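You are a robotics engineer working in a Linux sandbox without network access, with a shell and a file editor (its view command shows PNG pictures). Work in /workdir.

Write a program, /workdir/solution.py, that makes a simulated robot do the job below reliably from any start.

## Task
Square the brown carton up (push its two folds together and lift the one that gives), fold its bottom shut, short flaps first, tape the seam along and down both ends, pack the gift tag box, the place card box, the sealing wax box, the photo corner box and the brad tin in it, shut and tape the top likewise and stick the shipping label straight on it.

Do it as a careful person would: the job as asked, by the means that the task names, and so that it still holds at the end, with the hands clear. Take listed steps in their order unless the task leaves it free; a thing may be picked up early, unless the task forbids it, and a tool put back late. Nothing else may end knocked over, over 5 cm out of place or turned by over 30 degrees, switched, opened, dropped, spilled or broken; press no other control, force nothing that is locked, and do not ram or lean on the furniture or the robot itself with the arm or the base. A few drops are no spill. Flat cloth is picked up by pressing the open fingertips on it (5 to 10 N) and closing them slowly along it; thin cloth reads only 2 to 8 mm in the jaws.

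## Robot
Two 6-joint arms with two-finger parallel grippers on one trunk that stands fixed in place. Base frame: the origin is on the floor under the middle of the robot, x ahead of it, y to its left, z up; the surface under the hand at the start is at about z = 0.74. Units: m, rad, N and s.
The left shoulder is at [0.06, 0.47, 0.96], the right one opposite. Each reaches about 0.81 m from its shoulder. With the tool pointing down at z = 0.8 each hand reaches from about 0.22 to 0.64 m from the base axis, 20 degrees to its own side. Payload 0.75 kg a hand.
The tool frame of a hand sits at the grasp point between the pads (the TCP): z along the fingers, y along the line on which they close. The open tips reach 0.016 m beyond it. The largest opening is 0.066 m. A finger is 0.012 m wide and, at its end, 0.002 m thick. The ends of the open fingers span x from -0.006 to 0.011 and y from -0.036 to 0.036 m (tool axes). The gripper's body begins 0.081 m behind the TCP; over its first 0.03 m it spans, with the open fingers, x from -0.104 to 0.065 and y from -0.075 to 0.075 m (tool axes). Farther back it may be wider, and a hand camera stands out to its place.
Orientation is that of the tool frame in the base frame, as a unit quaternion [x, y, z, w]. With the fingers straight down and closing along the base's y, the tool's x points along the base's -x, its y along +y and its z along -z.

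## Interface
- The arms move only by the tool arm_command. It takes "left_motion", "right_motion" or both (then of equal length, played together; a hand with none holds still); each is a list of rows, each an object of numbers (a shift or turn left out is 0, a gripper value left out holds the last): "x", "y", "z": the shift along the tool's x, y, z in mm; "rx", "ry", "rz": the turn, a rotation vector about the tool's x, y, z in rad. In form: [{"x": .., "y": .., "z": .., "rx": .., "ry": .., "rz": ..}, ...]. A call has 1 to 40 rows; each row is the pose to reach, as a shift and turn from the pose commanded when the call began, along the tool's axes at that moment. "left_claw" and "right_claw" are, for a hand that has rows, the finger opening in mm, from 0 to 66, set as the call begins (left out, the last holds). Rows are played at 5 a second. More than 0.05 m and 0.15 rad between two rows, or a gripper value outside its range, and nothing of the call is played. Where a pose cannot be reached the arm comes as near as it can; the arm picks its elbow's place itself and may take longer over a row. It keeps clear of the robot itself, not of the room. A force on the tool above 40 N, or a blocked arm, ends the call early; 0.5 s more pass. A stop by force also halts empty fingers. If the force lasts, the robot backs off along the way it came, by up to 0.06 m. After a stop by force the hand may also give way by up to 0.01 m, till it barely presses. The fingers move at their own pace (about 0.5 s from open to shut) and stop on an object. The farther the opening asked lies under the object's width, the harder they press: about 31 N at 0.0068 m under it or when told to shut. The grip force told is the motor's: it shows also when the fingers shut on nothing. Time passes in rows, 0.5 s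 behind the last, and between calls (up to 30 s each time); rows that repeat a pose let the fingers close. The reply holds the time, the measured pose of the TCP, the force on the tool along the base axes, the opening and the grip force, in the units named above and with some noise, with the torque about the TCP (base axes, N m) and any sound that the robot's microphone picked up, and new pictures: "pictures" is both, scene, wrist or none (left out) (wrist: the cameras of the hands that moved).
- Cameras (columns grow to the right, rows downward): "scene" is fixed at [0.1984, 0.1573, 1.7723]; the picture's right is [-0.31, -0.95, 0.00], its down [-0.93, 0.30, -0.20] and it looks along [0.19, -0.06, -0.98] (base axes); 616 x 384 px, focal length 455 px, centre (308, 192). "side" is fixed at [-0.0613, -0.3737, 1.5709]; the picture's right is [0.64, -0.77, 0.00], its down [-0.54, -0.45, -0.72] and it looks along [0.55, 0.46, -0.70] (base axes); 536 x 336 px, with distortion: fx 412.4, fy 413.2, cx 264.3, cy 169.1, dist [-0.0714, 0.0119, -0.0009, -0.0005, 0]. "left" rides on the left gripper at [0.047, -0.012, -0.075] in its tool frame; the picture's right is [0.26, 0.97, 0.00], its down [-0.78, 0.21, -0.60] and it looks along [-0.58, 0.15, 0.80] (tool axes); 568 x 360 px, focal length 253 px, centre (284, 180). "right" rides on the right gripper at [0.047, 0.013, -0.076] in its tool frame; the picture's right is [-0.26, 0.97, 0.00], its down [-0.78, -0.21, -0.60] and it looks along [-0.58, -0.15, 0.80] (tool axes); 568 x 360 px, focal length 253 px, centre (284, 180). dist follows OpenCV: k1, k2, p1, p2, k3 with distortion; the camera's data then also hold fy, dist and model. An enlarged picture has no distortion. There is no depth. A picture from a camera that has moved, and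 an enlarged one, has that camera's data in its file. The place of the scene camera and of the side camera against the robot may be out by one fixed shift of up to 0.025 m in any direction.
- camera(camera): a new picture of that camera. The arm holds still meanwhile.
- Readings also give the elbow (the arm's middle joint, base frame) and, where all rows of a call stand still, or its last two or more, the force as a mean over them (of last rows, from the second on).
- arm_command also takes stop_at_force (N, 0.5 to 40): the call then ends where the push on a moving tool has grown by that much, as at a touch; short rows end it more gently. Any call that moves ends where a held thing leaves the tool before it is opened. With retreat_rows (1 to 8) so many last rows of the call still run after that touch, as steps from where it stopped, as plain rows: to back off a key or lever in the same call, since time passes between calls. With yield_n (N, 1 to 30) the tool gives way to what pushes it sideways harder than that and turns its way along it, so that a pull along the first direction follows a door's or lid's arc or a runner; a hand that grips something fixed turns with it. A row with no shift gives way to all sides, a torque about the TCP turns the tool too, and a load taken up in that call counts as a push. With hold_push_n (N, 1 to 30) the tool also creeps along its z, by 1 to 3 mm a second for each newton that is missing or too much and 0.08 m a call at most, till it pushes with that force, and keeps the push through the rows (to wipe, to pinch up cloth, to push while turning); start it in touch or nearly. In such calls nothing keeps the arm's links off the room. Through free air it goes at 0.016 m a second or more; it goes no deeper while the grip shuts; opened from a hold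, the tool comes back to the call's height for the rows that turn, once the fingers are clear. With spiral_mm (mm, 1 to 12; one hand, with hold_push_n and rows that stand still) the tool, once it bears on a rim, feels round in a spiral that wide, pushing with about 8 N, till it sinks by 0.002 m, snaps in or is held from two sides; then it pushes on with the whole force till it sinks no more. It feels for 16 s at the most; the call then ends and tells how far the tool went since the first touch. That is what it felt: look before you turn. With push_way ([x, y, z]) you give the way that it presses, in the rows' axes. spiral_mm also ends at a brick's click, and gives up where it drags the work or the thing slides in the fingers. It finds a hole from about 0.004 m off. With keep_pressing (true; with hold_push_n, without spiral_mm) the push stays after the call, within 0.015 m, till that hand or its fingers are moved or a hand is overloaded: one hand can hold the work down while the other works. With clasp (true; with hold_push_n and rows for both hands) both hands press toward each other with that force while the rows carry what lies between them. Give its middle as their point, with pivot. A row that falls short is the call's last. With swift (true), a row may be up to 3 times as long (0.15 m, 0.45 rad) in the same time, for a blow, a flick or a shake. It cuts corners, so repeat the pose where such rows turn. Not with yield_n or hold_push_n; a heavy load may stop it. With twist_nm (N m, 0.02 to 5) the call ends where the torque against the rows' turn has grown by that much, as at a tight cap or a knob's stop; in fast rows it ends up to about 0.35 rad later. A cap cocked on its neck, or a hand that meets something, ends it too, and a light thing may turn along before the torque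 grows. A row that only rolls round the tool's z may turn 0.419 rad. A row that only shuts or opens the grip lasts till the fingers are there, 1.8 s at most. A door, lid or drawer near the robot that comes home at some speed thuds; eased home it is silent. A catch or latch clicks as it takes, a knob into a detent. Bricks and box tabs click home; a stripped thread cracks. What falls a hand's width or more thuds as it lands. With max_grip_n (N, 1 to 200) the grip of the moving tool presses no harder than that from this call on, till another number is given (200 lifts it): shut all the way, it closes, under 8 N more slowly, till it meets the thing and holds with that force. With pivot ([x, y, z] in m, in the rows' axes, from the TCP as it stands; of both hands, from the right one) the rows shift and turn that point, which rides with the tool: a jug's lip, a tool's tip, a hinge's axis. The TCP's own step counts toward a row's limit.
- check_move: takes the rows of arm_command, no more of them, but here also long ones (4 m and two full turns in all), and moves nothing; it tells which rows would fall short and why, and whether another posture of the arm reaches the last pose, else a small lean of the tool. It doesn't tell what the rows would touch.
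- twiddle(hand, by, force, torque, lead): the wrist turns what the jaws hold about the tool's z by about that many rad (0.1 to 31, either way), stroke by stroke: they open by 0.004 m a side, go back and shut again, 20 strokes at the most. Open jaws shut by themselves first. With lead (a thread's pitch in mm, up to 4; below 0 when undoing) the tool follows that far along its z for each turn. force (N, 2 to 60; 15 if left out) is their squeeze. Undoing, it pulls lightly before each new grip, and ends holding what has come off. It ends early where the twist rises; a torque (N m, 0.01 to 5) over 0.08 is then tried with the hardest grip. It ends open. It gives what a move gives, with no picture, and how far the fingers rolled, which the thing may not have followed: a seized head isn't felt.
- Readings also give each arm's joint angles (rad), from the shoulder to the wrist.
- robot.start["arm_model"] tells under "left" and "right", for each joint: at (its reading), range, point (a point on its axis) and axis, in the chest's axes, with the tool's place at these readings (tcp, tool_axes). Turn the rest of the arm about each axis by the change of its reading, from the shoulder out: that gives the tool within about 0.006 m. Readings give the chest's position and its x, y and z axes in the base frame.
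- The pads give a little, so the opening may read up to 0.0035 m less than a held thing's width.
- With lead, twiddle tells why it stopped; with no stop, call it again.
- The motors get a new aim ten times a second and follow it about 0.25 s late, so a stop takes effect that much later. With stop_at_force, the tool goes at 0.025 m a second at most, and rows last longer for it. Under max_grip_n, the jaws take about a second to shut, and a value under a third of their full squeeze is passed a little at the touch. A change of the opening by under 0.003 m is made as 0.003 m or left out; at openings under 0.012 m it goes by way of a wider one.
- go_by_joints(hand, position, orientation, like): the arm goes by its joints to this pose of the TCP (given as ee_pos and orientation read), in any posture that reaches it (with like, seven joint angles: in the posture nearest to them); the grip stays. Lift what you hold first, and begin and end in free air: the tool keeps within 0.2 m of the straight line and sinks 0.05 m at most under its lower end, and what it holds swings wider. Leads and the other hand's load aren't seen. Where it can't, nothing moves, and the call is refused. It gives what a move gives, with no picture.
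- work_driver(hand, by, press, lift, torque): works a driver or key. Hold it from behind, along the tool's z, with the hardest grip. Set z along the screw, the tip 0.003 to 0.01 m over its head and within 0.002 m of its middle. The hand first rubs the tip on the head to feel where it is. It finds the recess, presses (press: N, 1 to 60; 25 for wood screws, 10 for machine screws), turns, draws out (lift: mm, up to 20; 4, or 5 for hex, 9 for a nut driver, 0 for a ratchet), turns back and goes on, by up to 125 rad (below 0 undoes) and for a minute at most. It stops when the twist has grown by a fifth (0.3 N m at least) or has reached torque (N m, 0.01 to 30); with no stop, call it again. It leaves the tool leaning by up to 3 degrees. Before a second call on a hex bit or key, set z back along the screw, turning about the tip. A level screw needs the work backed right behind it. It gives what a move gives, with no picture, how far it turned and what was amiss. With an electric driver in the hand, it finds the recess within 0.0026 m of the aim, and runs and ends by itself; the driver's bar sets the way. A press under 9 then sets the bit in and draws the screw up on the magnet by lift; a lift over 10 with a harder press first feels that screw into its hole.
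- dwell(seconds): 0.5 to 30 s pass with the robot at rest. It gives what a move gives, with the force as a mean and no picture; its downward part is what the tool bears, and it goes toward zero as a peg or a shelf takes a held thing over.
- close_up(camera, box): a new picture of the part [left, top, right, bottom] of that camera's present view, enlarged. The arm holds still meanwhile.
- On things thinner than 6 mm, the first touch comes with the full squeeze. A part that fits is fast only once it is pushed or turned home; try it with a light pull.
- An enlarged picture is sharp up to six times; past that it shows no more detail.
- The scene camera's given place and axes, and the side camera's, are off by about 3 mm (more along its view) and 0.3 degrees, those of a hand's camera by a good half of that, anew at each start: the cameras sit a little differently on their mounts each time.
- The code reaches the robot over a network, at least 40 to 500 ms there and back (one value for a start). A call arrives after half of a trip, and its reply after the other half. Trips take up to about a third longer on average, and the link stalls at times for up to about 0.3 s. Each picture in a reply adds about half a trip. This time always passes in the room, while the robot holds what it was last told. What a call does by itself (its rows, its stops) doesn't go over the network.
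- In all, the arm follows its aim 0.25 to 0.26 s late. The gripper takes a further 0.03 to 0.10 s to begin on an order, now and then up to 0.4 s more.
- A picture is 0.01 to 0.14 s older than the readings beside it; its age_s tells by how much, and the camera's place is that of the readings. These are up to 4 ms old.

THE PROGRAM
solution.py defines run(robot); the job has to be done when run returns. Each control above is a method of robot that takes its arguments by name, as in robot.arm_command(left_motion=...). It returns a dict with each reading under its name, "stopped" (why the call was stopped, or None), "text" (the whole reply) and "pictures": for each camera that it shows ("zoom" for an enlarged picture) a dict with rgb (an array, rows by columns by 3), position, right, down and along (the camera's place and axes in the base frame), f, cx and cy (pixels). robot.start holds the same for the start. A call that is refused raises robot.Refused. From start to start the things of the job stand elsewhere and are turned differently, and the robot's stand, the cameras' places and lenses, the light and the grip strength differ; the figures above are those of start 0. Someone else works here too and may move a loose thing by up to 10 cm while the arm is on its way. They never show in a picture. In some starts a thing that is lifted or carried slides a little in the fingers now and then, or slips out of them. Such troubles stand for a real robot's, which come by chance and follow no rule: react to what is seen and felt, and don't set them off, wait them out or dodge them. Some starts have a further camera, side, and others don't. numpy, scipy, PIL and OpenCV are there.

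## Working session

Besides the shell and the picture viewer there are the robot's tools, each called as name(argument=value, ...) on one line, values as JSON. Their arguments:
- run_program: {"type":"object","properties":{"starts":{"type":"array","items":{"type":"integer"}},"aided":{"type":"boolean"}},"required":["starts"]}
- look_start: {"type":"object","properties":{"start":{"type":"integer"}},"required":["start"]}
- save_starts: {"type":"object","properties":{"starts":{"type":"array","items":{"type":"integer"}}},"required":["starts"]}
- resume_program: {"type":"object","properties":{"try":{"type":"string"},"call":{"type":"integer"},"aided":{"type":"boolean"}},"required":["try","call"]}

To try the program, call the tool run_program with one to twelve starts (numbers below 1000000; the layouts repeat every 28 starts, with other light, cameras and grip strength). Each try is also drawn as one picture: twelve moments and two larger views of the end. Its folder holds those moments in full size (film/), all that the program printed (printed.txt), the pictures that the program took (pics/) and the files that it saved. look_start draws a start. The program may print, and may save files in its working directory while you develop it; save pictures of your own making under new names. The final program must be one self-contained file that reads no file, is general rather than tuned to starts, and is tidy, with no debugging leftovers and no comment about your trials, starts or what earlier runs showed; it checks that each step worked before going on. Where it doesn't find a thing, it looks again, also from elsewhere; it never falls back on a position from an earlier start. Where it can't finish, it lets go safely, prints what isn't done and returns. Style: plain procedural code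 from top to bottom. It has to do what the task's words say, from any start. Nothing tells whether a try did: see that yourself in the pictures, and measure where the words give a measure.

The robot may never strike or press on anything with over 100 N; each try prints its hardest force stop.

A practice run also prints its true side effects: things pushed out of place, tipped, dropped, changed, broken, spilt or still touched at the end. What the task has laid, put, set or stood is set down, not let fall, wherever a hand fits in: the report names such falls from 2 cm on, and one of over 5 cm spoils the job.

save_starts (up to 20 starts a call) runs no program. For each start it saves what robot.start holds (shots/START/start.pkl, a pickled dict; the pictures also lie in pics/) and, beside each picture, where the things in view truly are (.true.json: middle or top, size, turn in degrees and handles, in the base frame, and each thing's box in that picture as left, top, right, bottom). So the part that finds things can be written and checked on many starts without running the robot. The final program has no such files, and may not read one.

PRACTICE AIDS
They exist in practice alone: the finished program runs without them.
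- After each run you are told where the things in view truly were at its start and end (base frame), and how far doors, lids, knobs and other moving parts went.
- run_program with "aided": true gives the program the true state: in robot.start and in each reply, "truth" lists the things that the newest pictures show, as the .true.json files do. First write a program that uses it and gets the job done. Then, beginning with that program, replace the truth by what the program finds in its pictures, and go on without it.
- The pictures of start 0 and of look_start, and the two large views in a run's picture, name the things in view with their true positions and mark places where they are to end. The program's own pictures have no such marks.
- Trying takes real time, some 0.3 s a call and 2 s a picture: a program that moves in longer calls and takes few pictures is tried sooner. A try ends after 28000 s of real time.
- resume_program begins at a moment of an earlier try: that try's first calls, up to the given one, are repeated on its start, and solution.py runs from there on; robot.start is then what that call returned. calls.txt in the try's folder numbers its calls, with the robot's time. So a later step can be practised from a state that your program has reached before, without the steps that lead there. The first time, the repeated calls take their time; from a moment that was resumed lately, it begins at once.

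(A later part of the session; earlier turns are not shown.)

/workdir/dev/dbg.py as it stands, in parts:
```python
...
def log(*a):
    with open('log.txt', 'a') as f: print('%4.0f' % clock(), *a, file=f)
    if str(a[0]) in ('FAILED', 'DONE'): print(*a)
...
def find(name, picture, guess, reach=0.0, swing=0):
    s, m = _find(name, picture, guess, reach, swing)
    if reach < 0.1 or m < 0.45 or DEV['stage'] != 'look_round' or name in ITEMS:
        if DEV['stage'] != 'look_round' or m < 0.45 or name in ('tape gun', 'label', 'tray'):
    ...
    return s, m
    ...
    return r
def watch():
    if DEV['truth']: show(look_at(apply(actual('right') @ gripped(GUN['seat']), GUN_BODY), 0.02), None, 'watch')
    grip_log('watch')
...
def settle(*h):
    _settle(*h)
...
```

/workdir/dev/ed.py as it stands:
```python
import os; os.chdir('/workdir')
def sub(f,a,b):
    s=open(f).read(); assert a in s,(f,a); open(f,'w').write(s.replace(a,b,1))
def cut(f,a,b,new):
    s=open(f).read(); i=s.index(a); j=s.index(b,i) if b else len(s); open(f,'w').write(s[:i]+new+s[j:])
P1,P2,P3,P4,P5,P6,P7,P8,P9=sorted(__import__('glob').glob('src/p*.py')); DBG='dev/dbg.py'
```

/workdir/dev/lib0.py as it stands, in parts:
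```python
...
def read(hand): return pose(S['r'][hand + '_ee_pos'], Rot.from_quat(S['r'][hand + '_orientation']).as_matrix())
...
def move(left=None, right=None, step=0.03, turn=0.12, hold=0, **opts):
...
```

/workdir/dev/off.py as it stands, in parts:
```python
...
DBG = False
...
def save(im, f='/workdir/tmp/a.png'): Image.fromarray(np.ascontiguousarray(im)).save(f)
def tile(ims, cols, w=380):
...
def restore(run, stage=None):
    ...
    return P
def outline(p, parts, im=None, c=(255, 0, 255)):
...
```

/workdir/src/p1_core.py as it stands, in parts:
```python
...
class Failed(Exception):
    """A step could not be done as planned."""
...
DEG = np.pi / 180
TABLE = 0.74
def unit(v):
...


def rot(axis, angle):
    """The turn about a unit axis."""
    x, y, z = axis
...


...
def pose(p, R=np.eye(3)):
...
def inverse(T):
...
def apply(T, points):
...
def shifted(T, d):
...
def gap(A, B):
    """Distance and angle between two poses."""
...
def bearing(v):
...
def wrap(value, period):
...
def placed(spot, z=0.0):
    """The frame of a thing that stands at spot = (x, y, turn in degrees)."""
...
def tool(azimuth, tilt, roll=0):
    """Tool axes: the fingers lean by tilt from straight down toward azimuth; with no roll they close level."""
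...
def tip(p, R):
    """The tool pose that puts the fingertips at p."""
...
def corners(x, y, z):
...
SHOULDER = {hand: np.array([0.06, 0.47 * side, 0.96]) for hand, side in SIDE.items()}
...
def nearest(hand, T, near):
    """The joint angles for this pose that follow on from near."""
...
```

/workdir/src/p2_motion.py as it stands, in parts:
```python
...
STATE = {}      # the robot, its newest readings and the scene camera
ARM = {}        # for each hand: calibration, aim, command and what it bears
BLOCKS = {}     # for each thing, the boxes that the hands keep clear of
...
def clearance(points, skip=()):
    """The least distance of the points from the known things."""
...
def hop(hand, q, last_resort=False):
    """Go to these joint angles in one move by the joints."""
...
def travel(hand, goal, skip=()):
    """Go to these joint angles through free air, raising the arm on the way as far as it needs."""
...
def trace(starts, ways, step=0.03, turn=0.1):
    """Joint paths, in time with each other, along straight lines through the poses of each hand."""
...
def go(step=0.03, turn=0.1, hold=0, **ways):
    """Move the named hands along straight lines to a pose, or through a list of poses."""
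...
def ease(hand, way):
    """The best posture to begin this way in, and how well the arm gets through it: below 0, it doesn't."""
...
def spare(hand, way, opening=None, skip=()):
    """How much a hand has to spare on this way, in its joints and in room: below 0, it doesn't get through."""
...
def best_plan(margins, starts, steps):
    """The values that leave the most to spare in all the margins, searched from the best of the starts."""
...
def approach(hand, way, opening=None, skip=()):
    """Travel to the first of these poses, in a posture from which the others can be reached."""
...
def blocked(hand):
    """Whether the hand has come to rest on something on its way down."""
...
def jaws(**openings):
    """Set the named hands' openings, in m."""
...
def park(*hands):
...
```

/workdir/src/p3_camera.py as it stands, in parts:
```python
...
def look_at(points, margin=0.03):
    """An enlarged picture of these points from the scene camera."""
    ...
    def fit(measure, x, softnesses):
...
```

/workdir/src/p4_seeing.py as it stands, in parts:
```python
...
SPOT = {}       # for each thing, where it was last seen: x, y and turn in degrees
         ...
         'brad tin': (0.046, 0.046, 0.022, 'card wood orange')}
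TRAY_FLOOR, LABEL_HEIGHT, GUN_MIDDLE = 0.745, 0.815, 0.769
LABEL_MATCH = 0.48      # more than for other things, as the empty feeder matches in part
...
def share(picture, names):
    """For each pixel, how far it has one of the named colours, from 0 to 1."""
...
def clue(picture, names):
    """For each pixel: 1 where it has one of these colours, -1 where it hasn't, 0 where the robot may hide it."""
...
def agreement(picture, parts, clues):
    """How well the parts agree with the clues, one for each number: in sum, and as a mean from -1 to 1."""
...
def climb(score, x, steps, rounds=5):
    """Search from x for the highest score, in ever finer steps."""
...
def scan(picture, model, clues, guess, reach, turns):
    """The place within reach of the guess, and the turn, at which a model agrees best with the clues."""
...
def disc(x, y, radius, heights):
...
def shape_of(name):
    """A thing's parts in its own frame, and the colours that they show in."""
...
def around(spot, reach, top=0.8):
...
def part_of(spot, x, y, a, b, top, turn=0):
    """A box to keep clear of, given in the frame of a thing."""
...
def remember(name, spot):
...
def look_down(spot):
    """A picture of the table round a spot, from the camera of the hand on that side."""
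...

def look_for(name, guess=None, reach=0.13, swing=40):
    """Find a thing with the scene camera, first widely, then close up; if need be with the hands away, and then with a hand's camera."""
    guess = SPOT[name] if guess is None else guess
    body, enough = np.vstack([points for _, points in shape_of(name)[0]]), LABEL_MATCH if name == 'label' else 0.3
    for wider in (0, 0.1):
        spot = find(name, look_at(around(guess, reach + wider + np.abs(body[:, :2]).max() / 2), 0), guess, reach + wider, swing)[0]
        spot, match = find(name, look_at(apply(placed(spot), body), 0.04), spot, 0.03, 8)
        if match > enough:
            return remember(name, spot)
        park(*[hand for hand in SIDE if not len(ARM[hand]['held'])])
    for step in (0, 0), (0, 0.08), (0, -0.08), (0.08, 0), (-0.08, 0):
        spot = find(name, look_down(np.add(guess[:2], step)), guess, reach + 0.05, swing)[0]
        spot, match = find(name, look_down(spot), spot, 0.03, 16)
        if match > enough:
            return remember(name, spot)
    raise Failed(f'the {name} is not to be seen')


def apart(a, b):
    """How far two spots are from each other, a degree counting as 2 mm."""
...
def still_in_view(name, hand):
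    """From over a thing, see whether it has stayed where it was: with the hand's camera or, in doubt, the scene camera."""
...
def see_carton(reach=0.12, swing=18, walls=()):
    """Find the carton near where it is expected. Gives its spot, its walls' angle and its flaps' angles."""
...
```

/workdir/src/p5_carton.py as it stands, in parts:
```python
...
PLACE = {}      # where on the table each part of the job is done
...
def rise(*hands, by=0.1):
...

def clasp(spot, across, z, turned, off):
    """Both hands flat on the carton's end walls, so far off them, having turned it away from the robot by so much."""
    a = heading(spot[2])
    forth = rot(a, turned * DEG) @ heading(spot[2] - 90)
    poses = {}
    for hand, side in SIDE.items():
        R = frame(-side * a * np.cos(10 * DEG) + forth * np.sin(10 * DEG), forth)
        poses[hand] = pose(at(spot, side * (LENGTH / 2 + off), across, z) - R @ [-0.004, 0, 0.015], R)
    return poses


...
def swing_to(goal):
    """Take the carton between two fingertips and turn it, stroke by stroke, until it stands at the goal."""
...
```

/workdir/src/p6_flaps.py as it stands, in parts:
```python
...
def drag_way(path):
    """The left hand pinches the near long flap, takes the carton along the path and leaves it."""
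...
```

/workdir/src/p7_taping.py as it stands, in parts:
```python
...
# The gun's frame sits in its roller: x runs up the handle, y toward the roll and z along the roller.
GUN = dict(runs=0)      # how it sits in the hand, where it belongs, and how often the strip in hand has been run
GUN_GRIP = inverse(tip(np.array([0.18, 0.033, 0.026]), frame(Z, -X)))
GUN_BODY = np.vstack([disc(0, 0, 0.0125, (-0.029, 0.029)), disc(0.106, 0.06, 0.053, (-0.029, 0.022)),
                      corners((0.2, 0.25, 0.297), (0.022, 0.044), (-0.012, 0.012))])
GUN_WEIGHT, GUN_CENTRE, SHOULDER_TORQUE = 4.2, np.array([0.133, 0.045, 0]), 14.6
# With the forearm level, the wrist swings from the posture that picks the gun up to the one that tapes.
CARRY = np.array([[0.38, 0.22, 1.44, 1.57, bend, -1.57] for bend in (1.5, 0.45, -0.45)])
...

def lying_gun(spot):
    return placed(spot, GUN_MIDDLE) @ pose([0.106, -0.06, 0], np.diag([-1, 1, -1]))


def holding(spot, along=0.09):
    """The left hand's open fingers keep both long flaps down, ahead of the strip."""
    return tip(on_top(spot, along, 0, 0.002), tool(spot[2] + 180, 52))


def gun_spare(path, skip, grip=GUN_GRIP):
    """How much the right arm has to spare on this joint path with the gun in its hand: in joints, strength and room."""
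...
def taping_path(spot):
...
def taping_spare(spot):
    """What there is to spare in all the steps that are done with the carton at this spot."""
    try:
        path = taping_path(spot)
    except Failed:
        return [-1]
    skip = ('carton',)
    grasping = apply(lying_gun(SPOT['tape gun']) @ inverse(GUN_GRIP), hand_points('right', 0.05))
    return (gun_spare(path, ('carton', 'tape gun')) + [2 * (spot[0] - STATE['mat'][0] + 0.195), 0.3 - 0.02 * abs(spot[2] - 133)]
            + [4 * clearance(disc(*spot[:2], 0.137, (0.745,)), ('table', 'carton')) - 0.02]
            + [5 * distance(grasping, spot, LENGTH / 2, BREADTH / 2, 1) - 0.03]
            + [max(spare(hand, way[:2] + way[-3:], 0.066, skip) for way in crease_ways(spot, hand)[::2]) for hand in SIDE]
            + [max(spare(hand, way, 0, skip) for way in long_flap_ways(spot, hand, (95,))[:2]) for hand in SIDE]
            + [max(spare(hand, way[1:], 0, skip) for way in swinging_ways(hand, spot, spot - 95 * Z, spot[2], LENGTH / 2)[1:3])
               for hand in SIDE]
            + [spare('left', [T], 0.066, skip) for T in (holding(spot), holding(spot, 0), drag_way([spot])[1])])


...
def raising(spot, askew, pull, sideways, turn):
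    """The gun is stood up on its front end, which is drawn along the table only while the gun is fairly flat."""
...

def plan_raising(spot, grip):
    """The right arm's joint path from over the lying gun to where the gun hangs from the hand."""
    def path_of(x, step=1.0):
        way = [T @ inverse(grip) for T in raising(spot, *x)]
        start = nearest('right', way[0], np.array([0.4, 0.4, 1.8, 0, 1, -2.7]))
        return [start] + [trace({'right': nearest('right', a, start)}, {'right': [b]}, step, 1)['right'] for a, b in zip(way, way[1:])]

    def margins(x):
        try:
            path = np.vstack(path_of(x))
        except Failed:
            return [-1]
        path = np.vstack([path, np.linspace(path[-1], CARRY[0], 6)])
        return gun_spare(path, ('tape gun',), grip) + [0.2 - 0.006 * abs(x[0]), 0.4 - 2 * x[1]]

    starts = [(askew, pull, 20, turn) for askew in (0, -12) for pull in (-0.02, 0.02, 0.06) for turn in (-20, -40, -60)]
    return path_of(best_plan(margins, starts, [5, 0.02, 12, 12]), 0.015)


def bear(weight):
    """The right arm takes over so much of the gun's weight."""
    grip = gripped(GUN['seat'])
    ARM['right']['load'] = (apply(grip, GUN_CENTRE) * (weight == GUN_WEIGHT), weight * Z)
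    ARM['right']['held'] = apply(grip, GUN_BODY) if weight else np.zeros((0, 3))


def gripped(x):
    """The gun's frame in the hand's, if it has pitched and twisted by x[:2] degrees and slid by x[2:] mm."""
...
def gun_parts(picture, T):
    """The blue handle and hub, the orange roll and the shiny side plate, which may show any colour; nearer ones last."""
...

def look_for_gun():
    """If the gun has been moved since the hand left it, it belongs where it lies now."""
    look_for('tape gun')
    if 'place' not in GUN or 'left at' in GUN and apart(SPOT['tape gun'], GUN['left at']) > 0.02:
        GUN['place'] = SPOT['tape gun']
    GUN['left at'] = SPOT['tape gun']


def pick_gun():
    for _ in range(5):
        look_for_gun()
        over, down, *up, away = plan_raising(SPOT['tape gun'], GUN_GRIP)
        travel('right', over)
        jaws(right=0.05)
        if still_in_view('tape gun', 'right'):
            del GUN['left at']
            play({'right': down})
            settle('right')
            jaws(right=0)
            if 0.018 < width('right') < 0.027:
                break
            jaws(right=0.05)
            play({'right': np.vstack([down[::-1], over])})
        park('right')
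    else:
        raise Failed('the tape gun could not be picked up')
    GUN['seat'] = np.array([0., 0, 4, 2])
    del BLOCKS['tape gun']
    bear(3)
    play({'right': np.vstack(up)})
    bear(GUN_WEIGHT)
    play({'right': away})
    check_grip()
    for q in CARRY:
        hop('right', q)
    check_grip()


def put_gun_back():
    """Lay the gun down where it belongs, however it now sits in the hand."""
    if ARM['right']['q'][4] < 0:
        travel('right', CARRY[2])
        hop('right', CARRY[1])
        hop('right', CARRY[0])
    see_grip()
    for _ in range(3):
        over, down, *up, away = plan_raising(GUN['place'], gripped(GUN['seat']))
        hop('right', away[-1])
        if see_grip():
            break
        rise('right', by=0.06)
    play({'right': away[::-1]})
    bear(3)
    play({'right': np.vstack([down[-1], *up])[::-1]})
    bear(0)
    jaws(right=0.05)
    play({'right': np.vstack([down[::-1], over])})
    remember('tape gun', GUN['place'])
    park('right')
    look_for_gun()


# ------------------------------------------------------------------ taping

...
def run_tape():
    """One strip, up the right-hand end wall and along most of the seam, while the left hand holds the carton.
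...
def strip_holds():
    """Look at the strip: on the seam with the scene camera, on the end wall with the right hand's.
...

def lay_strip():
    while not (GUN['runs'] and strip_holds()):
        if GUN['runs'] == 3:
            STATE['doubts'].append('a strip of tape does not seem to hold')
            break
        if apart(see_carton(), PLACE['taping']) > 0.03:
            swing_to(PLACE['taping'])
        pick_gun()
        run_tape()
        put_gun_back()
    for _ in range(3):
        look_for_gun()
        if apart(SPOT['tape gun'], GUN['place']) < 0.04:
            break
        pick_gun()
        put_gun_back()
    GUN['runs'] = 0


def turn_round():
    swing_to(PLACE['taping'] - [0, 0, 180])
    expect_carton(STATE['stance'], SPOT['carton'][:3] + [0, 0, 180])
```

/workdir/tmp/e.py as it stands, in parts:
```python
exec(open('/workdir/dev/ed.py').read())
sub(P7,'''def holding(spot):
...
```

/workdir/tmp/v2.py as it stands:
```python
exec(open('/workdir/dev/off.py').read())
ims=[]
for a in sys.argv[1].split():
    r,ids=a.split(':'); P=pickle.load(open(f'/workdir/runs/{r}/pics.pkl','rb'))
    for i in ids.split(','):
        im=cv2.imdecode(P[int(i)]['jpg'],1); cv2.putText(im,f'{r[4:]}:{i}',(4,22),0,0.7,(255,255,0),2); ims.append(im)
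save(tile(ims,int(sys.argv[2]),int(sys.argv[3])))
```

View /workdir/tmp/a.png

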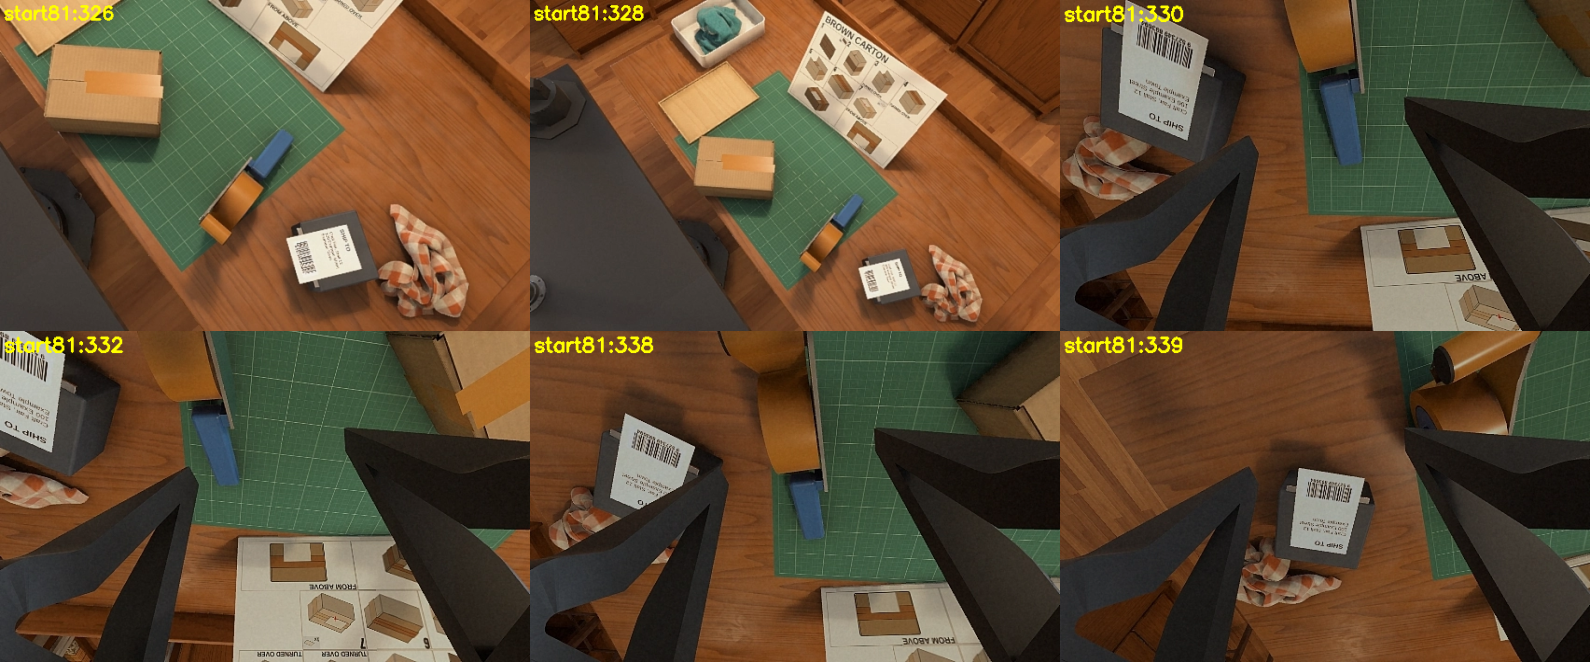

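```bash
cd /workdir; grep "tape gun scene\|MARK\|FAILED" runs/128_start81/log.txt | awk '{k=$1; if ($2=="tape") {l[k]=$0; if(!(k in seen)){seen[k]=1; o[++n]=k}} else {o[++n]="m" n; l["m" n-1]=$0; o[n]="m" n-1}} END{for(i=1;i<=n;i++) print l[o[i]]}' | cut -c1-70 | head -50 | paste - - | column -t -s$'\t'; for r in runs/128_* runs/119_* runs/116_*; do echo -n "${r:5:3}_${r:14} "; grep "tape gun scene" $r/log.txt | awk '{k=$1; l[k]=$0; if(!(k in seen)){seen[k]=1; o[++n]=k}} END{for(i=1;i<=n&&i<=9;i++) print l[o[i]]}' | sed 's/.*\[ *//; s/\]//; s/m.*//' | awk 'NR==1{x=$1;y=$2;t=$3} {s=sprintf("(%d,%d,%d)",$1-x,$2-y,$3-t); if(NR>1&&s!=p)printf "%s ",s; p=s} END{print ""}'; done
```

```text
128_56 (1,-4,-2) (7,-17,-13) (7,-18,-13) (-1,3,2) (0,3,2) (3,0,-1) 
128_59 (0,1,0) (5,-2,-2) (5,-1,-1) (2,0,0) 
128_60 (3,1,-4) (5,5,-2) (2,-2,-2) 
128_63 (0,1,0) (3,3,0) (2,3,1) (2,3,0) (1,3,0) (6,4,0) 
128_66 (7,-14,-14) (10,-14,-16) (10,-13,-15) (10,-12,-16) (6,-13,-13) 
128_67 
128_70 
128_71 (4,3,1) (2,3,1) 
128_78 (7,0,-1) (3,1,0) (2,2,0) 
128_81 (1,0,0) (13,-21,-18) (12,-19,-14) (12,-18,-13) (13,-18,-14) (15,-19,-14) (15,-18,-13) 
119_16 (1,-3,-1) (3,-2,0) (3,0,-2) (4,-5,-2) 
119_17 (6,-10,-8) (6,-9,-8) (6,-6,-8) (9,-10,-8) (8,-4,-11) 
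119_19 (8,-19,-14) (7,-18,-13) (12,-21,-14) (10,-19,-14) (9,-19,-13) 
119_20 (0,-1,1) (3,0,2) (4,-1,2) (2,1,2) (2,0,2) (4,2,2) 
119_21 (0,-1,0) (1,4,-4) (1,0,-2) (1,1,-2) (1,1,-1) (0,1,-1) 
119_22 (3,-5,-2) (6,-11,-6) (5,-8,-2) (3,-7,-3) (-64,-15,-6) (-61,-25,-11) 
119_23 (0,-1,0) (3,-3,-2) (4,0,-8) (4,0,-7) (2,3,-1) 
119_24 (4,1,0) (2,7,-2) (2,10,0) (3,11,0) (2,11,0) 
119_25 (11,-18,-15) (11,-20,-14) (10,-18,-14) (11,-18,-13) 
119_26 (0,-1,0) (3,3,3) (3,2,3) (3,3,3) (6,3,2) (0,3,3) 
119_27 (8,-9,-8) (8,-10,-9) (9,-12,-8) 
119_9 (4,-1,-4) (4,-10,-8) (4,-9,-8) (4,-10,-8) (5,-5,-10) 
116_0 (1,0,0) (6,-2,-2) (5,-2,-2) (6,-1,-1) (5,-1,-1) (4,-2,-2) 
116_1 (5,-6,-4) (5,-2,-2) (3,-3,-2) 
116_10 (8,-22,-16) (6,-24,-16) (6,-18,-13) (0,7,4) (-1,7,4) (4,-3,-3) 
116_12 (1,0,0) (5,0,0) (2,1,1) (2,5,0) 
116_13 (-2,-3,4) (5,-4,-3) (4,-3,-3) (5,-3,-3) (1,1,-1) 
116_18 (2,-3,-1) (6,-3,-2) (4,-3,-1) (4,-13,-9) 
116_19 (6,-17,-13) (6,-19,-13) (6,-20,-13) (5,-18,-13) 
116_2 (5,-8,-7) (1,2,0) (3,2,0) 
116_5 (-1,0,0) (3,-6,-5) (6,-3,-3) (4,-4,-3) 
116_6 (1,0,0) (4,1,0) (3,0,0) 
116_8 (0,1,0) (-4,1,9) (-4,-1,6) (2,5,-2) 
116_9 (4,-6,-10) (3,-9,-8) (3,-11,-7) bash: column: command not found
```

```bash
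cd /workdir; cat runs/1{16,19,28}_*/log.txt | grep "tape gun scene" | awk '{print $NF}' | sed 's/m//' | sort -n | awk '{b=int($1*20)/20; c[b]++} END{for(k in c) print k, c[k]}' | sort -n | paste -s; grep "tape gun" runs/128_start56/log.txt | sed -n 30,50p | cut -c1-80 | paste - - ; sed -n 1,60p src/p3_camera.py | grep -n -A14 "^def take\|^def look_at"
```

```text
-0.05 2	0.05 18	0.2 2	0.45 1	0.5 1	0.7 1	0.75 2	0.8 14	0.85 33	0.9 222	0.95 755
1501 tape gun scene 187 [ 314 -204] -15.2 m0.53	1501 tape gun scene 188 [ 314 -205] -56.0 m0.92
1501 tape gun scene 189 [ 314 -204] -56.0 m0.94	1513 tape gun right 190 [ 312 -208] -57.5 m0.36
21:def take(name, box=None):
22-    """A picture from a camera, or an enlarged part of one."""
23-    if box is None:
24-        shot = call('camera', camera=name)['pictures'][name]
25-    else:
26-        shot = call('close_up', camera=name, box=[int(round(v)) for v in box])['pictures']['zoom']
27-    picture = dict(camera=name, rgb=np.asarray(shot['rgb']), f=shot['f'], centre=np.array([shot['cx'], shot['cy']]) - 0.5,
28-                   told=pose(shot['position'], frame(shot['along'], np.asarray(shot['right']))),
29-                   joints=joints(name) if name in SIDE else None)
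30-    CAMERA.setdefault(name, dict(error=np.eye(4), balance=None))
31-    picture['pose'] = camera_pose(picture)
32-    if box is None:
33-        CAMERA[name]['whole'] = picture
34-    return picture
35-
--
42:def look_at(points, margin=0.03):
43-    """An enlarged picture of these points from the scene camera."""
44-    whole = CAMERA['scene']['whole']
45-    size = np.array(whole['rgb'].shape[1::-1])
46-    u = project(whole, points)
47-    pad = margin * whole['f'] / np.linalg.norm(np.mean(points, 0) - whole['pose'][:3, 3])
48-    half = size / 2 * np.clip(((np.ptp(u, axis=0) + 2 * pad) / size).max(), 1 / 6, 1)
49-    middle = np.clip((u.min(0) + u.max(0)) / 2, half, size - half)
50-    return take('scene', np.r_[middle - half, middle + half])
51-
52-
53-def sample(picture, image, points, outside=0):
54-    """The values of an image at the places where these points show."""
55-    u = project(picture, points)
56-    return ndimage.map_coordinates(image, [u[..., 1], u[..., 0]], order=1, cval=outside)
```

```bash
cd /workdir; awk '$1>=1485 && $1<=1600' runs/128_start56/log.txt | cut -c1-150 | head -40; python3 tmp/v2.py "128_start56:183,184,185,186,187,189" 3 500
```

```text
1485 heard: thud
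1485 FAILED lay_strip4 lay_strip Failed the tape gun has left the hand ['lay_strip:1874', 'put_gun_back:1769', 'see_grip:2248', 'see_grip:1709']
1492 carton 181 upright [371  49] 135.1 [90 90 90 90 90] m0.96 d [ 1 -1] 
1492 taped scene 182 [1. 1.]
1498 taped right 183 [1. 1.]
1501 tape gun scene 184 [ 456 -299] -41.2 m0.20
1501 tape gun scene 185 [ 456 -299] -39.2 m0.21
1501 tape gun scene 186 [ 313 -204] -19.2 m0.49
1501 tape gun scene 187 [ 314 -204] -15.2 m0.53
1501 tape gun scene 188 [ 314 -205] -56.0 m0.92
1501 tape gun scene 189 [ 314 -204] -56.0 m0.94
1513 tape gun right 190 [ 312 -208] -57.5 m0.36
1516 SHORT right hand out of reach, approached as far as the arm can: row 6 (row 6: the arm would meet the robot's body; 
1526 SHORT right hand out of reach, approached as far as the arm can: row 17 (row 17: joint 6 at its end (1 is at the sho
1526 REFUSED go_by_joints right it found no way there; nothing moved [ 0.69 -0.01  2.56  2.23  0.58 -3.05] [ 0.67 -0.06  0.    2.61 -0.73 -0.67 -0.05]
1526 REFUSED go_by_joints right it found no way there; nothing moved [ 0.69 -0.01  2.56  2.23  0.58 -3.05] [ 0.68 -0.05  0.    2.58  0.75 -0.05 -1.55]
1529 REFUSED go_by_joints right it found no way there; nothing moved [ 0.68 -0.04  2.58  1.49  0.27 -2.3 ] [ 0.68 -0.05  0.    2.58  0.75 -0.05 -1.55]
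1532 REFUSED go_by_joints right it found no way there; nothing moved [ 0.68 -0.04  2.58  0.96 -0.04 -1.74] [ 0.67 -0.06  0.    2.61 -0.73 -0.67 -0.05]
1532 REFUSED go_by_joints right it found no way there; nothing moved [ 0.68 -0.04  2.58  0.96 -0.04 -1.74] [ 0.67 -0.06  0.    2.6   0.01 -0.36 -0.8 ]
1541 grip 191 F20 seat [ 7.9  0.  -1.6  2.8] w22.0 roller [-178  250  -13]
1541 REFUSED go_by_joints right it found no way there; nothing moved [ 0.82 -0.36  2.76 -0.08 -0.67 -0.4 ] [ 0.37  0.22  0.    1.41  1.63  1.48 -1.54]
1541 REFUSED go_by_joints right it found no way there; nothing moved [ 0.82 -0.36  2.76 -0.08 -0.67 -0.4 ] [ 0.59 -0.07  0.    2.08  0.76  0.41 -0.96]
1545 REFUSED go_by_joints right it found no way there; nothing moved [ 0.7  -0.22  2.44  0.28 -0.14 -0.63] [ 0.59 -0.07  0.    2.08  0.76  0.41 -0.96]
1555 grip 193 F20 seat [4.3 0.  3.  2.2] w22.0 roller [-445   51  174]
1562 grip 195 F20 seat [ 7.5 -0.   3.2  4.3] w22.0 roller [-101  138  191]
1562 REFUSED go_by_joints right it found no way there; nothing moved [ 0.37  0.24  1.42  1.6   1.48 -1.54] [ 1.03 -0.46  0.    2.7   1.11 -0.68 -1.29]
1568 REFUSED go_by_joints right it found no way there; nothing moved [ 0.7  -0.1   2.06  1.35  0.41 -1.4 ] [ 1.03 -0.46  0.    2.7   1.11 -0.68 -1.29]
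1572 grip 197 F21 seat [ 9.4 -0.   3.   2. ] w22.0 roller [-221  309  -11]
1582 SHORT right hand out of reach, approached as far as the arm can: row 27 (row 27: joint 4 at its end (1 is at the sho
1582 REFUSED go_by_joints right it found no way there; nothing moved [ 0.99  0.34  2.11 -3.06 -0.57  1.96] [ 1.02  0.32  0.    2.09  0.01  0.59 -1.08]
1582 REFUSED go_by_joints right it found no way there; nothing moved [ 0.99  0.34  2.11 -3.06 -0.57  1.96] [ 1.01  0.31  0.    2.09 -1.52  0.01  0.43]
1584 REFUSED go_by_joints right it found no way there; nothing moved [ 1.    0.34  2.11 -2.29 -0.29  1.19] [ 1.01  0.31  0.    2.09 -1.52  0.01  0.43]
1588 REFUSED go_by_joints right it found no way there; nothing moved [ 1.01  0.34  2.1  -1.85  0.    0.77] [ 1.02  0.32  0.    2.09  0.01  0.59 -1.08]
1588 REFUSED go_by_joints right it found no way there; nothing moved [ 1.01  0.34  2.1  -1.85  0.    0.77] [ 1.02  0.31  0.    2.09 -0.76  0.3  -0.32]
1595 SHORT right hand out of reach, approached as far as the arm can: row 4 (row 4: the arm would meet the robot's body; 
1595 REFUSED go_by_joints right it found no way there; nothing moved [ 1.09  0.48  2.   -0.14  0.69 -0.93] [ 1.09  0.49  0.    1.97 -0.16  0.71 -0.91]
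1595 FAILED lay_strip4 lay_strip Failed the right arm found no way ['lay_strip:1880', 'put_gun_back:1774', 'play:2232', 'play:403', 'carry_on:422', 'p
1597 grip 199 F20 seat [21.7 -0.   7.4  5.8] w21.7 roller [-231  291  -56]
```

View /workdir/tmp/a.png

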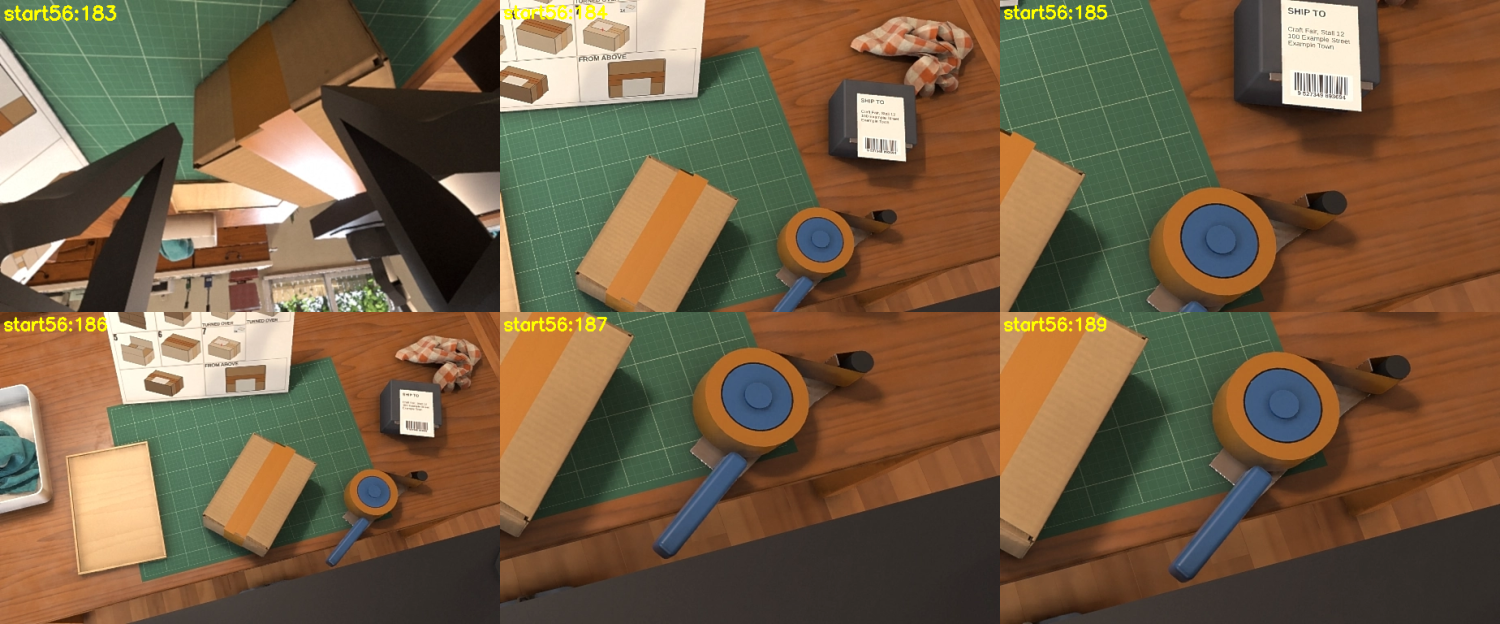

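```bash
cd /workdir; cp -r src src_bak_128; python3 - <<'E'
exec(open('/workdir/dev/ed.py').read())
# --- seeing: split the scene part of look_for
sub(P4,'''def look_for(name, guess=None, reach=0.13, swing=40):
    """Find a thing with the scene camera, first widely, then close up; if need be with the hands away, and then with a hand's camera."""
    guess = SPOT[name] if guess is None else guess
    body, enough = np.vstack([points for _, points in shape_of(name)[0]]), LABEL_MATCH if name == 'label' else 0.3
    for wider in (0, 0.1):
        spot = find(name, look_at(around(guess, reach + wider + np.abs(body[:, :2]).max() / 2), 0), guess, reach + wider, swing)[0]
        spot, match = find(name, look_at(apply(placed(spot), body), 0.04), spot, 0.03, 8)
''','''def glance(name, guess, reach, swing):
    """Where the scene camera shows a thing, seen first widely and then close up, and how well it matches there."""
    body = np.vstack([points for _, points in shape_of(name)[0]])
    spot = find(name, look_at(around(guess, reach + np.abs(body[:, :2]).max() / 2), 0), guess, reach, swing)[0]
    return find(name, look_at(apply(placed(spot), body), 0.04), spot, 0.03, 8)


def look_for(name, guess=None, reach=0.13, swing=40):
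    """Find a thing with the scene camera, if need be with the hands away, and then with a hand's camera."""
    guess, enough = SPOT[name] if guess is None else guess, LABEL_MATCH if name == 'label' else 0.3
    for wider in (0, 0.1):
        spot, match = glance(name, guess, reach + wider, swing)
''')
sub(P4,"TRAY_FLOOR, LABEL_HEIGHT, GUN_MIDDLE = 0.745, 0.815, 0.769","TRAY_FLOOR, LABEL_HEIGHT = 0.745, 0.815")
# --- nudge
sub(P5,'''def clasp(spot,''','''def nudge(hand, start, move, name):
    """Come down beside a thing with shut fingertips, and push them along this move."""
    points = [start + 0.12 * Z, start, start + move, start + 0.6 * move + 0.12 * Z]
    ways = [[tip(p, tool(bearing(start - SHOULDER[hand]) + turn, tilt)) for p in points] for tilt in (5, 20, 35, 50) for turn in (0, -40, 40)]
    way = max(ways, key=lambda way: min(spare(hand, way, 0, (name,)), spare(hand, way[:2], 0), 0.08))
    approach(hand, way, 0)
    go(0.015, **{hand: way[1]})
    go(0.008, **{hand: way[2]})
    go(**{hand: way[3]})
    park(hand)


def clasp(spot,''')
# --- gun
sub(P7,'''GUN = dict(runs=0)      # how it sits in the hand, where it belongs, and how often the strip in hand has been run''',
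'''GUN = dict(runs=0)      # how it rests or sits in the hand, where it belongs, and how often the strip in hand has been run''')
sub(P7,'''GUN_BODY = np.vstack([disc(0, 0, 0.0125, (-0.029, 0.029)), disc(0.106, 0.06, 0.053, (-0.029, 0.022)),
                      corners((0.2, 0.25, 0.297), (0.022, 0.044), (-0.012, 0.012))])
''','''GUN_ROLL, GUN_NECK = np.array([0.106, 0.06, 0]), np.array([0.19, 0.033, 0])
GUN_BODY = np.vstack([disc(0, 0, 0.0125, (-0.029, 0.029)), disc(*GUN_ROLL[:2], 0.053, (-0.029, 0.022)),
                      corners((0.2, 0.25, 0.297), (0.022, 0.044), (-0.012, 0.012))])
# For each way that it may come to rest: how far it is rolled and pitched.
GUN_RESTS = {'flat': (0, 0), 'on its roll': (-90, -21), 'on its back': (90, 7), 'face down': (180, 0)}
''')
cut(P7,"def lying_gun(spot):","def holding(",'''def resting_gun(spot, rest='flat'):
    """The gun's frame when the middle of its roll is over this spot."""
    roll, pitch = GUN_RESTS[rest]
    R = rot(X, roll * DEG) @ rot(Z, pitch * DEG) @ np.diag([-1, 1, -1])
    return placed(spot, TABLE - (GUN_BODY @ R[2]).min()) @ pose(-(R @ GUN_ROLL) * [1, 1, 0], R)


''')
s=open(P7).read().replace('lying_gun(','resting_gun('); open(P7,'w').write(s)
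sub(P7,'''+ [spare('left', [T], 0.066, skip) for T in (holding(spot), holding(spot, 0), drag_way([spot])[1])])''',
'''+ [spare('left', [T], 0.066, skip) + 0.05 for T in (holding(spot), holding(spot, 0), drag_way([spot])[1])])''')
cut(P7,"def plan_raising(spot, grip):","def bear(weight):",'''def carry_stops(q):
    """The stops on the way to taping, for a wrist that is bent to the side that it is at these joint angles."""
    return CARRY * np.where([0, 0, 0, 1, 0, 1], np.sign(q[3]), 1)


def plan_raising(spot, grip):
    """The right arm's joint path from over the lying gun to where the gun hangs from the hand, and what it has to spare there."""
    behind = bearing(np.r_[spot[:2], 0] - SHOULDER['right']) - spot[2] - 180

    def path_of(x, step=1.0):
        way = [T @ inverse(grip) for T in raising(spot, *x)]
        side = np.sign(wrap(x[0] - x[2] + x[3] - behind, 360))
        start = nearest('right', way[0], np.array([0.4, 0.4, 1.8, 0, 1, -1.8 * side]))
        return [start] + [trace({'right': nearest('right', a, start)}, {'right': [b]}, step, 1)['right'] for a, b in zip(way, way[1:])]

    def margins(x):
        try:
            path = np.vstack(path_of(x))
        except Failed:
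            return [-1]
        path = np.vstack([path, np.linspace(path[-1], carry_stops(path[-1])[0], 6)])
        return gun_spare(path, ('tape gun',), grip) + [0.2 - 0.006 * abs(x[0]), 0.4 - 2 * x[1]]

    turns = sorted(wrap(behind + np.array([65, 85, 105, -65, -85, -105]), 360), key=abs)[:3]
    starts = [(askew * np.sign(turn), pull, -20 * np.sign(turn), turn - 20 * np.sign(turn))
              for askew in (0, 12) for pull in (-0.02, 0.02, 0.06) for turn in turns]
    best = best_plan(margins, starts, [5, 0.02, 12, 12])
    return path_of(best, 0.015), min(margins(best))


''')
cut(P7,"def look_for_gun():","def pick_gun():",'''def fit_gun(pictures, rest, guess, reach):
    """How well the gun matches these pictures if it rests in this way, and its spot."""
    clues = [[clue(picture, 'blue'), clue(picture, 'orange') + share(picture, 'wood card')] for picture in pictures]

    def model(picture, spot):
        T = resting_gun(spot, rest)
        return gun_parts(picture, T) + [(2, apply(T, disc(0, 0, 0.0125, (-0.024, 0.024))))] * ('on its' in rest)

    def score(spot):
        return sum(agreement(picture, model(picture, spot), fields)[0] for picture, fields in zip(pictures, clues))

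    spot = scan(pictures[0], lambda x: model(pictures[0], x), clues[0], np.array(guess, float), reach, np.arange(-180, 180, 10))
    spot = climb(score, spot, [0.008, 0.008, 5])
    return score(spot), spot, rest


def search_gun():
    """Find the gun after a fall, however it has come to rest."""
    park()
    middle = np.r_[STATE['mat'] - [0, 0.2], 0]
    pictures = [look_at(around(middle, 0.35), 0)]
    spot = max((fit_gun(pictures, rest, middle, 0.45) for rest in GUN_RESTS), key=lambda fit: fit[0])[1]
    BLOCKS['tape gun'] = [part_of(spot, -0.03, 0, 0.17, 0.07, 0.9)]
    pictures = [look_at(around(spot, 0.18), 0), look_down(spot)]
    park()
    _, spot, GUN['rest'] = max((fit_gun(pictures, rest, spot, 0.06) for rest in GUN_RESTS), key=lambda fit: fit[0])
    remember('tape gun', spot)
    if 'on its' in GUN['rest']:
        BLOCKS['tape gun'] = [part_of(spot, 0.03, 0, 0.085, 0.029, 0.9), part_of(spot, -0.12, 0, 0.07, 0.015, 0.8)]


def look_for_gun():
    """Tells whether the gun lies flat where it belongs. If someone has moved it from there, it belongs where it lies now."""
    spot, match = glance('tape gun', SPOT['tape gun'], 0.13, 40)
    if match > 0.65:
        GUN['rest'] = 'flat'
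        remember('tape gun', spot)
    else:
        search_gun()
    spot = SPOT['tape gun']
    if 'place' not in GUN or GUN['rest'] == 'flat' and apart(spot, GUN.get('left at', spot)) > 0.02:
        GUN['place'] = spot
    shift, turn = gap(*[resting_gun(x, rest) @ pose(GUN_CENTRE) for x, rest in ((spot, GUN['rest']), (GUN['place'], 'flat'))])
    GUN.pop('left at', None)
    if shift < 0.028 and turn < 20 * DEG:
        GUN['left at'] = spot
    return 'left at' in GUN


''')
sub(P7,'''        look_for_gun()
        over, down, *up, away = plan_raising(SPOT['tape gun'], GUN_GRIP)
        travel('right', over)
        jaws(right=0.05)
        if still_in_view('tape gun', 'right'):
            del GUN['left at']
''','''        (over, down, *up, away), _ = plan_raising(SPOT['tape gun'], GUN_GRIP)
        travel('right', over)
        jaws(right=0.05)
        if still_in_view('tape gun', 'right'):
            GUN.pop('left at', None)
''')
sub(P7,'''        park('right')
    else:
        raise Failed('the tape gun could not be picked up')''','''        park('right')
        look_for_gun()
    else:
        raise Failed('the tape gun could not be picked up')''')
sub(P7,'''    for q in CARRY:
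        hop('right', q)
''','''    for q in carry_stops(away[-1]):
        hop('right', q)
''')
sub(P7,'''    if ARM['right']['q'][4] < 0:
        travel('right', CARRY[2])''','''    if ARM['right']['q'][3] < 0 < ARM['right']['q'][4]:
        for q in carry_stops(ARM['right']['q']):
            hop('right', q)
    if ARM['right']['q'][4] < 0:
        travel('right', CARRY[2])''')
sub(P7,"over, down, *up, away = plan_raising(GUN['place'], gripped(GUN['seat']))","(over, down, *up, away), _ = plan_raising(GUN['place'], gripped(GUN['seat']))")
sub(P7,'''    park('right')
    look_for_gun()

''','''    park('right')


def slide_gun(turn):
    """Take the lying gun by its handle and draw it toward its place, turning it by as much of this as there is room for."""
    start, end = (apply(resting_gun(spot), GUN_NECK) for spot in (SPOT['tape gun'], GUN['place']))
    body, options = apply(resting_gun(SPOT['tape gun']), GUN_BODY) - start, []
    for turned, pace in [(turn * part, pace) for part in (1, 0.5, 0) for pace in (0.4, 1, 2.5)]:
        moves = [pose(start + t * (end - start), rot(Z, turned * t ** pace * DEG)) for t in np.linspace(0, 1, 9)]
        free = min(clearance(apply(T, body), ('table', 'tape gun')) for T in moves[2:])
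        for flip, tilt in [(flip, tilt) for flip in (0, 180) for tilt in (0, 25, -25)]:
            way = [T @ tip(-0.024 * Z, tool(SPOT['tape gun'][2] + flip, tilt)) for T in moves]
            way = [shifted(way[0], 0.09 * Z)] + way + [shifted(way[-1], 0.09 * Z)]
            margin = min(spare('right', way[:2] + way[3::2], 0.05, ('table', 'tape gun')), 8 * free + 0.04, 0.04)
            options.append((margin + 0.0005 * abs(turned), turned, way))
    margin, turned, way = max(options, key=lambda option: option[0])
    if ease('right', way)[0] < -0.03:
        toward = unit(np.r_[GUN['place'][:2] - SPOT['tape gun'][:2], 0])
        return nudge('right', np.r_[SPOT['tape gun'][:2], 0.77] - 0.08 * toward, 0.1 * toward, 'tape gun')
    approach('right', way, 0.05)
    go(0.02, right=way[1])
    settle('right')
    if not blocked('right'):
        jaws(right=0)
        go(0.01, 0.06, right=way[2:-1])
        jaws(right=0.05)
        remember('tape gun', np.r_[(end + rot(Z, turned * DEG) @ (np.r_[SPOT['tape gun'][:2], 0] - start))[:2], SPOT['tape gun'][2] + turned])
    rise('right')
    park('right')


def tidy_gun():
    """See that the gun lies flat where it belongs."""
    for _ in range(7):
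        if look_for_gun():
            return
        spot = SPOT['tape gun']
        turn = wrap(GUN['place'][2] - spot[2], 360)
        if GUN['rest'] != 'flat':
            T = resting_gun(spot, GUN['rest'])
            nudge('right', apply(T, GUN_ROLL - 0.055 * Z) + 0.04 * Z, 0.075 * T[:3, 2], 'tape gun')
        elif abs(turn) > 90 and plan_raising(spot, GUN_GRIP)[1] > -0.02:
            pick_gun()
            put_gun_back()
        else:
            slide_gun(np.clip(turn, -90, 90))
    raise Failed('the tape gun could not be put back')

''')
cut(P7,"def lay_strip():","def turn_round():",'''def line_up():
    """See that the carton stands where it is taped, and nowhere that the right arm is too weak for."""
    for _ in range(3):
        if apart(see_carton(), PLACE['taping']) > 0.03:
            swing_to(PLACE['taping'])
        if gun_spare(taping_path(SPOT['carton']), ())[2] > 0:
            return
        PLACE['taping'] = PLACE['taping'] - [0.003, 0, 4]
        swing_to(PLACE['taping'])


def lay_strip():
    tidy_gun()
    while not (GUN['runs'] and strip_holds()):
        if GUN['runs'] == 3:
            STATE['doubts'].append('a strip of tape does not seem to hold')
            break
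        line_up()
        pick_gun()
        run_tape()
        put_gun_back()
        tidy_gun()
    GUN['runs'] = 0


''')
s=open(DBG).read()
s=s.replace("def watch():","""_fit_gun = fit_gun
def fit_gun(pictures, rest, guess, reach):
    r = _fit_gun(pictures, rest, guess, reach); log('fit_gun', [p['n'] for p in pictures], rest, int(r[0]), np.round(r[1] * [1000, 1000, 1]).astype(int)); return r
_nudge, _slide_gun = nudge, slide_gun
def nudge(hand, start, move, name): log('NUDGE', name, np.round(start * 1000).astype(int), np.round(move * 1000).astype(int)); _nudge(hand, start, move, name)
def slide_gun(turn): log('SLIDE', int(turn)); _slide_gun(turn)
def watch():""")
open(DBG,'w').write(s)
E
cat > tmp/t1.py <<'E'
exec(open('/workdir/dev/off.py').read())
P=restore('128_start81'); ims=[]
for ids,g,reach in (((328,),np.r_[STATE['mat']-[0,0.2],0],0.45),((326,332),(0.45,-0.33,0),0.06),((326,338),(0.45,-0.33,0),0.06)):
    t=time.time(); fits=[fit_gun([P[i] for i in ids],r,g,reach) for r in GUN_RESTS]
    print(ids,[(f[2],int(f[0]),np.round(f[1],3)) for f in fits],time.time()-t)
    b=max(fits,key=lambda f:f[0]); ims.append(outline(P[ids[-1]],gun_parts(P[ids[-1]],resting_gun(b[1],b[2]))))
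save(tile(ims,3,530))
# planning for all yaws
P=restore('128_start56','lay_strip4'); print(GUN['place'])
for yaw in range(-180,180,30):
    n=apply(resting_gun(GUN['place']),GUN_NECK); s=np.r_[0,0,yaw]; s=np.r_[(n-apply(resting_gun(s),GUN_NECK))[:2],yaw]
    t=time.time()
    try: p,m=plan_raising(s,GUN_GRIP); print(yaw,'%.2f'%m,np.round(p[0],2),np.round(p[-1][-1],2),'%.1fs'%(time.time()-t))
    except Failed as e: print(yaw,e)
E
python3 tmp/t1.py
```

```text
(328,) [('flat', -98, array([   0.478,   -0.391, -170.   ])), ('on its roll', 978, array([   0.472,   -0.367, -169.375])), ('on its back', 675, array([   0.479,   -0.38 , -163.75 ])), ('face down', 433, array([   0.469,   -0.392, -150.   ]))] 1.7029118537902832
(326, 332) [('flat', 18, array([   0.453,   -0.401, -169.062])), ('on its roll', 7735, array([   0.472,   -0.369, -168.75 ])), ('on its back', 5920, array([   0.472,   -0.371, -168.75 ])), ('face down', 2566, array([   0.456,   -0.399, -148.75 ]))] 1.8429949283599854
(326, 338) [('flat', -533, array([   0.478,   -0.399, -167.5  ])), ('on its roll', 10547, array([   0.476,   -0.369, -168.75 ])), ('on its back', 8146, array([   0.468,   -0.37 , -168.125])), ('face down', 3748, array([   0.449,   -0.403, -147.5  ]))] 1.876936435699463
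[ 0.4875 -0.2035 -2.    ]
-180 0.20 [0.63 0.38 1.82 0.   0.93 0.63] [ 1.1   0.57  1.62 -1.06  1.87  1.44] 2.6s
-150 0.14 [0.62 0.37 1.83 0.   0.93 0.22] [ 1.22  0.25  2.04 -1.12  1.75  1.89] 3.1s
-120 0.13 [ 0.61  0.37  1.83  0.    0.93 -0.29] [ 0.14  0.35  2.08  1.51  1.35 -1.81] 2.7s
-90 0.01 [ 0.6   0.38  1.81  0.    0.94 -0.43] [ 0.39  0.63  1.41  1.27  1.68 -1.83] 2.9s
-60 -0.25 [ 0.59  0.4   1.79  0.    0.95 -1.45] [ 0.18  0.7   1.33  1.03  2.04 -1.84] 2.8s
-30 0.10 [ 0.6   0.41  1.77  0.    0.96 -2.31] [ 0.26  0.47  1.64  1.15  1.84 -2.46] 2.6s
0 0.18 [ 0.6   0.42  1.75  0.    0.96 -2.49] [ 0.23  0.46  1.65  1.09  1.9  -2.61] 2.7s
30 0.13 [ 0.61  0.43  1.74  0.    0.97 -2.89] [ 0.2   0.59  1.43  1.28  1.7  -2.18] 2.3s
60 0.10 [0.63 0.42 1.74 0.   0.97 2.75] [ 0.98  0.46  1.66 -1.    1.99  2.3 ] 2.5s
90 0.06 [0.64 0.41 1.76 0.   0.96 2.45] [ 1.03  0.62  1.39 -1.1   1.98  2.28] 2.5s
120 0.05 [0.64 0.4  1.78 0.   0.95 1.24] [ 1.19  0.38  1.86 -1.32  1.55  2.52] 2.8s
150 0.17 [0.64 0.39 1.81 0.   0.94 1.06] [ 1.24  0.36  1.87 -1.25  1.64  2.43] 2.7s
```

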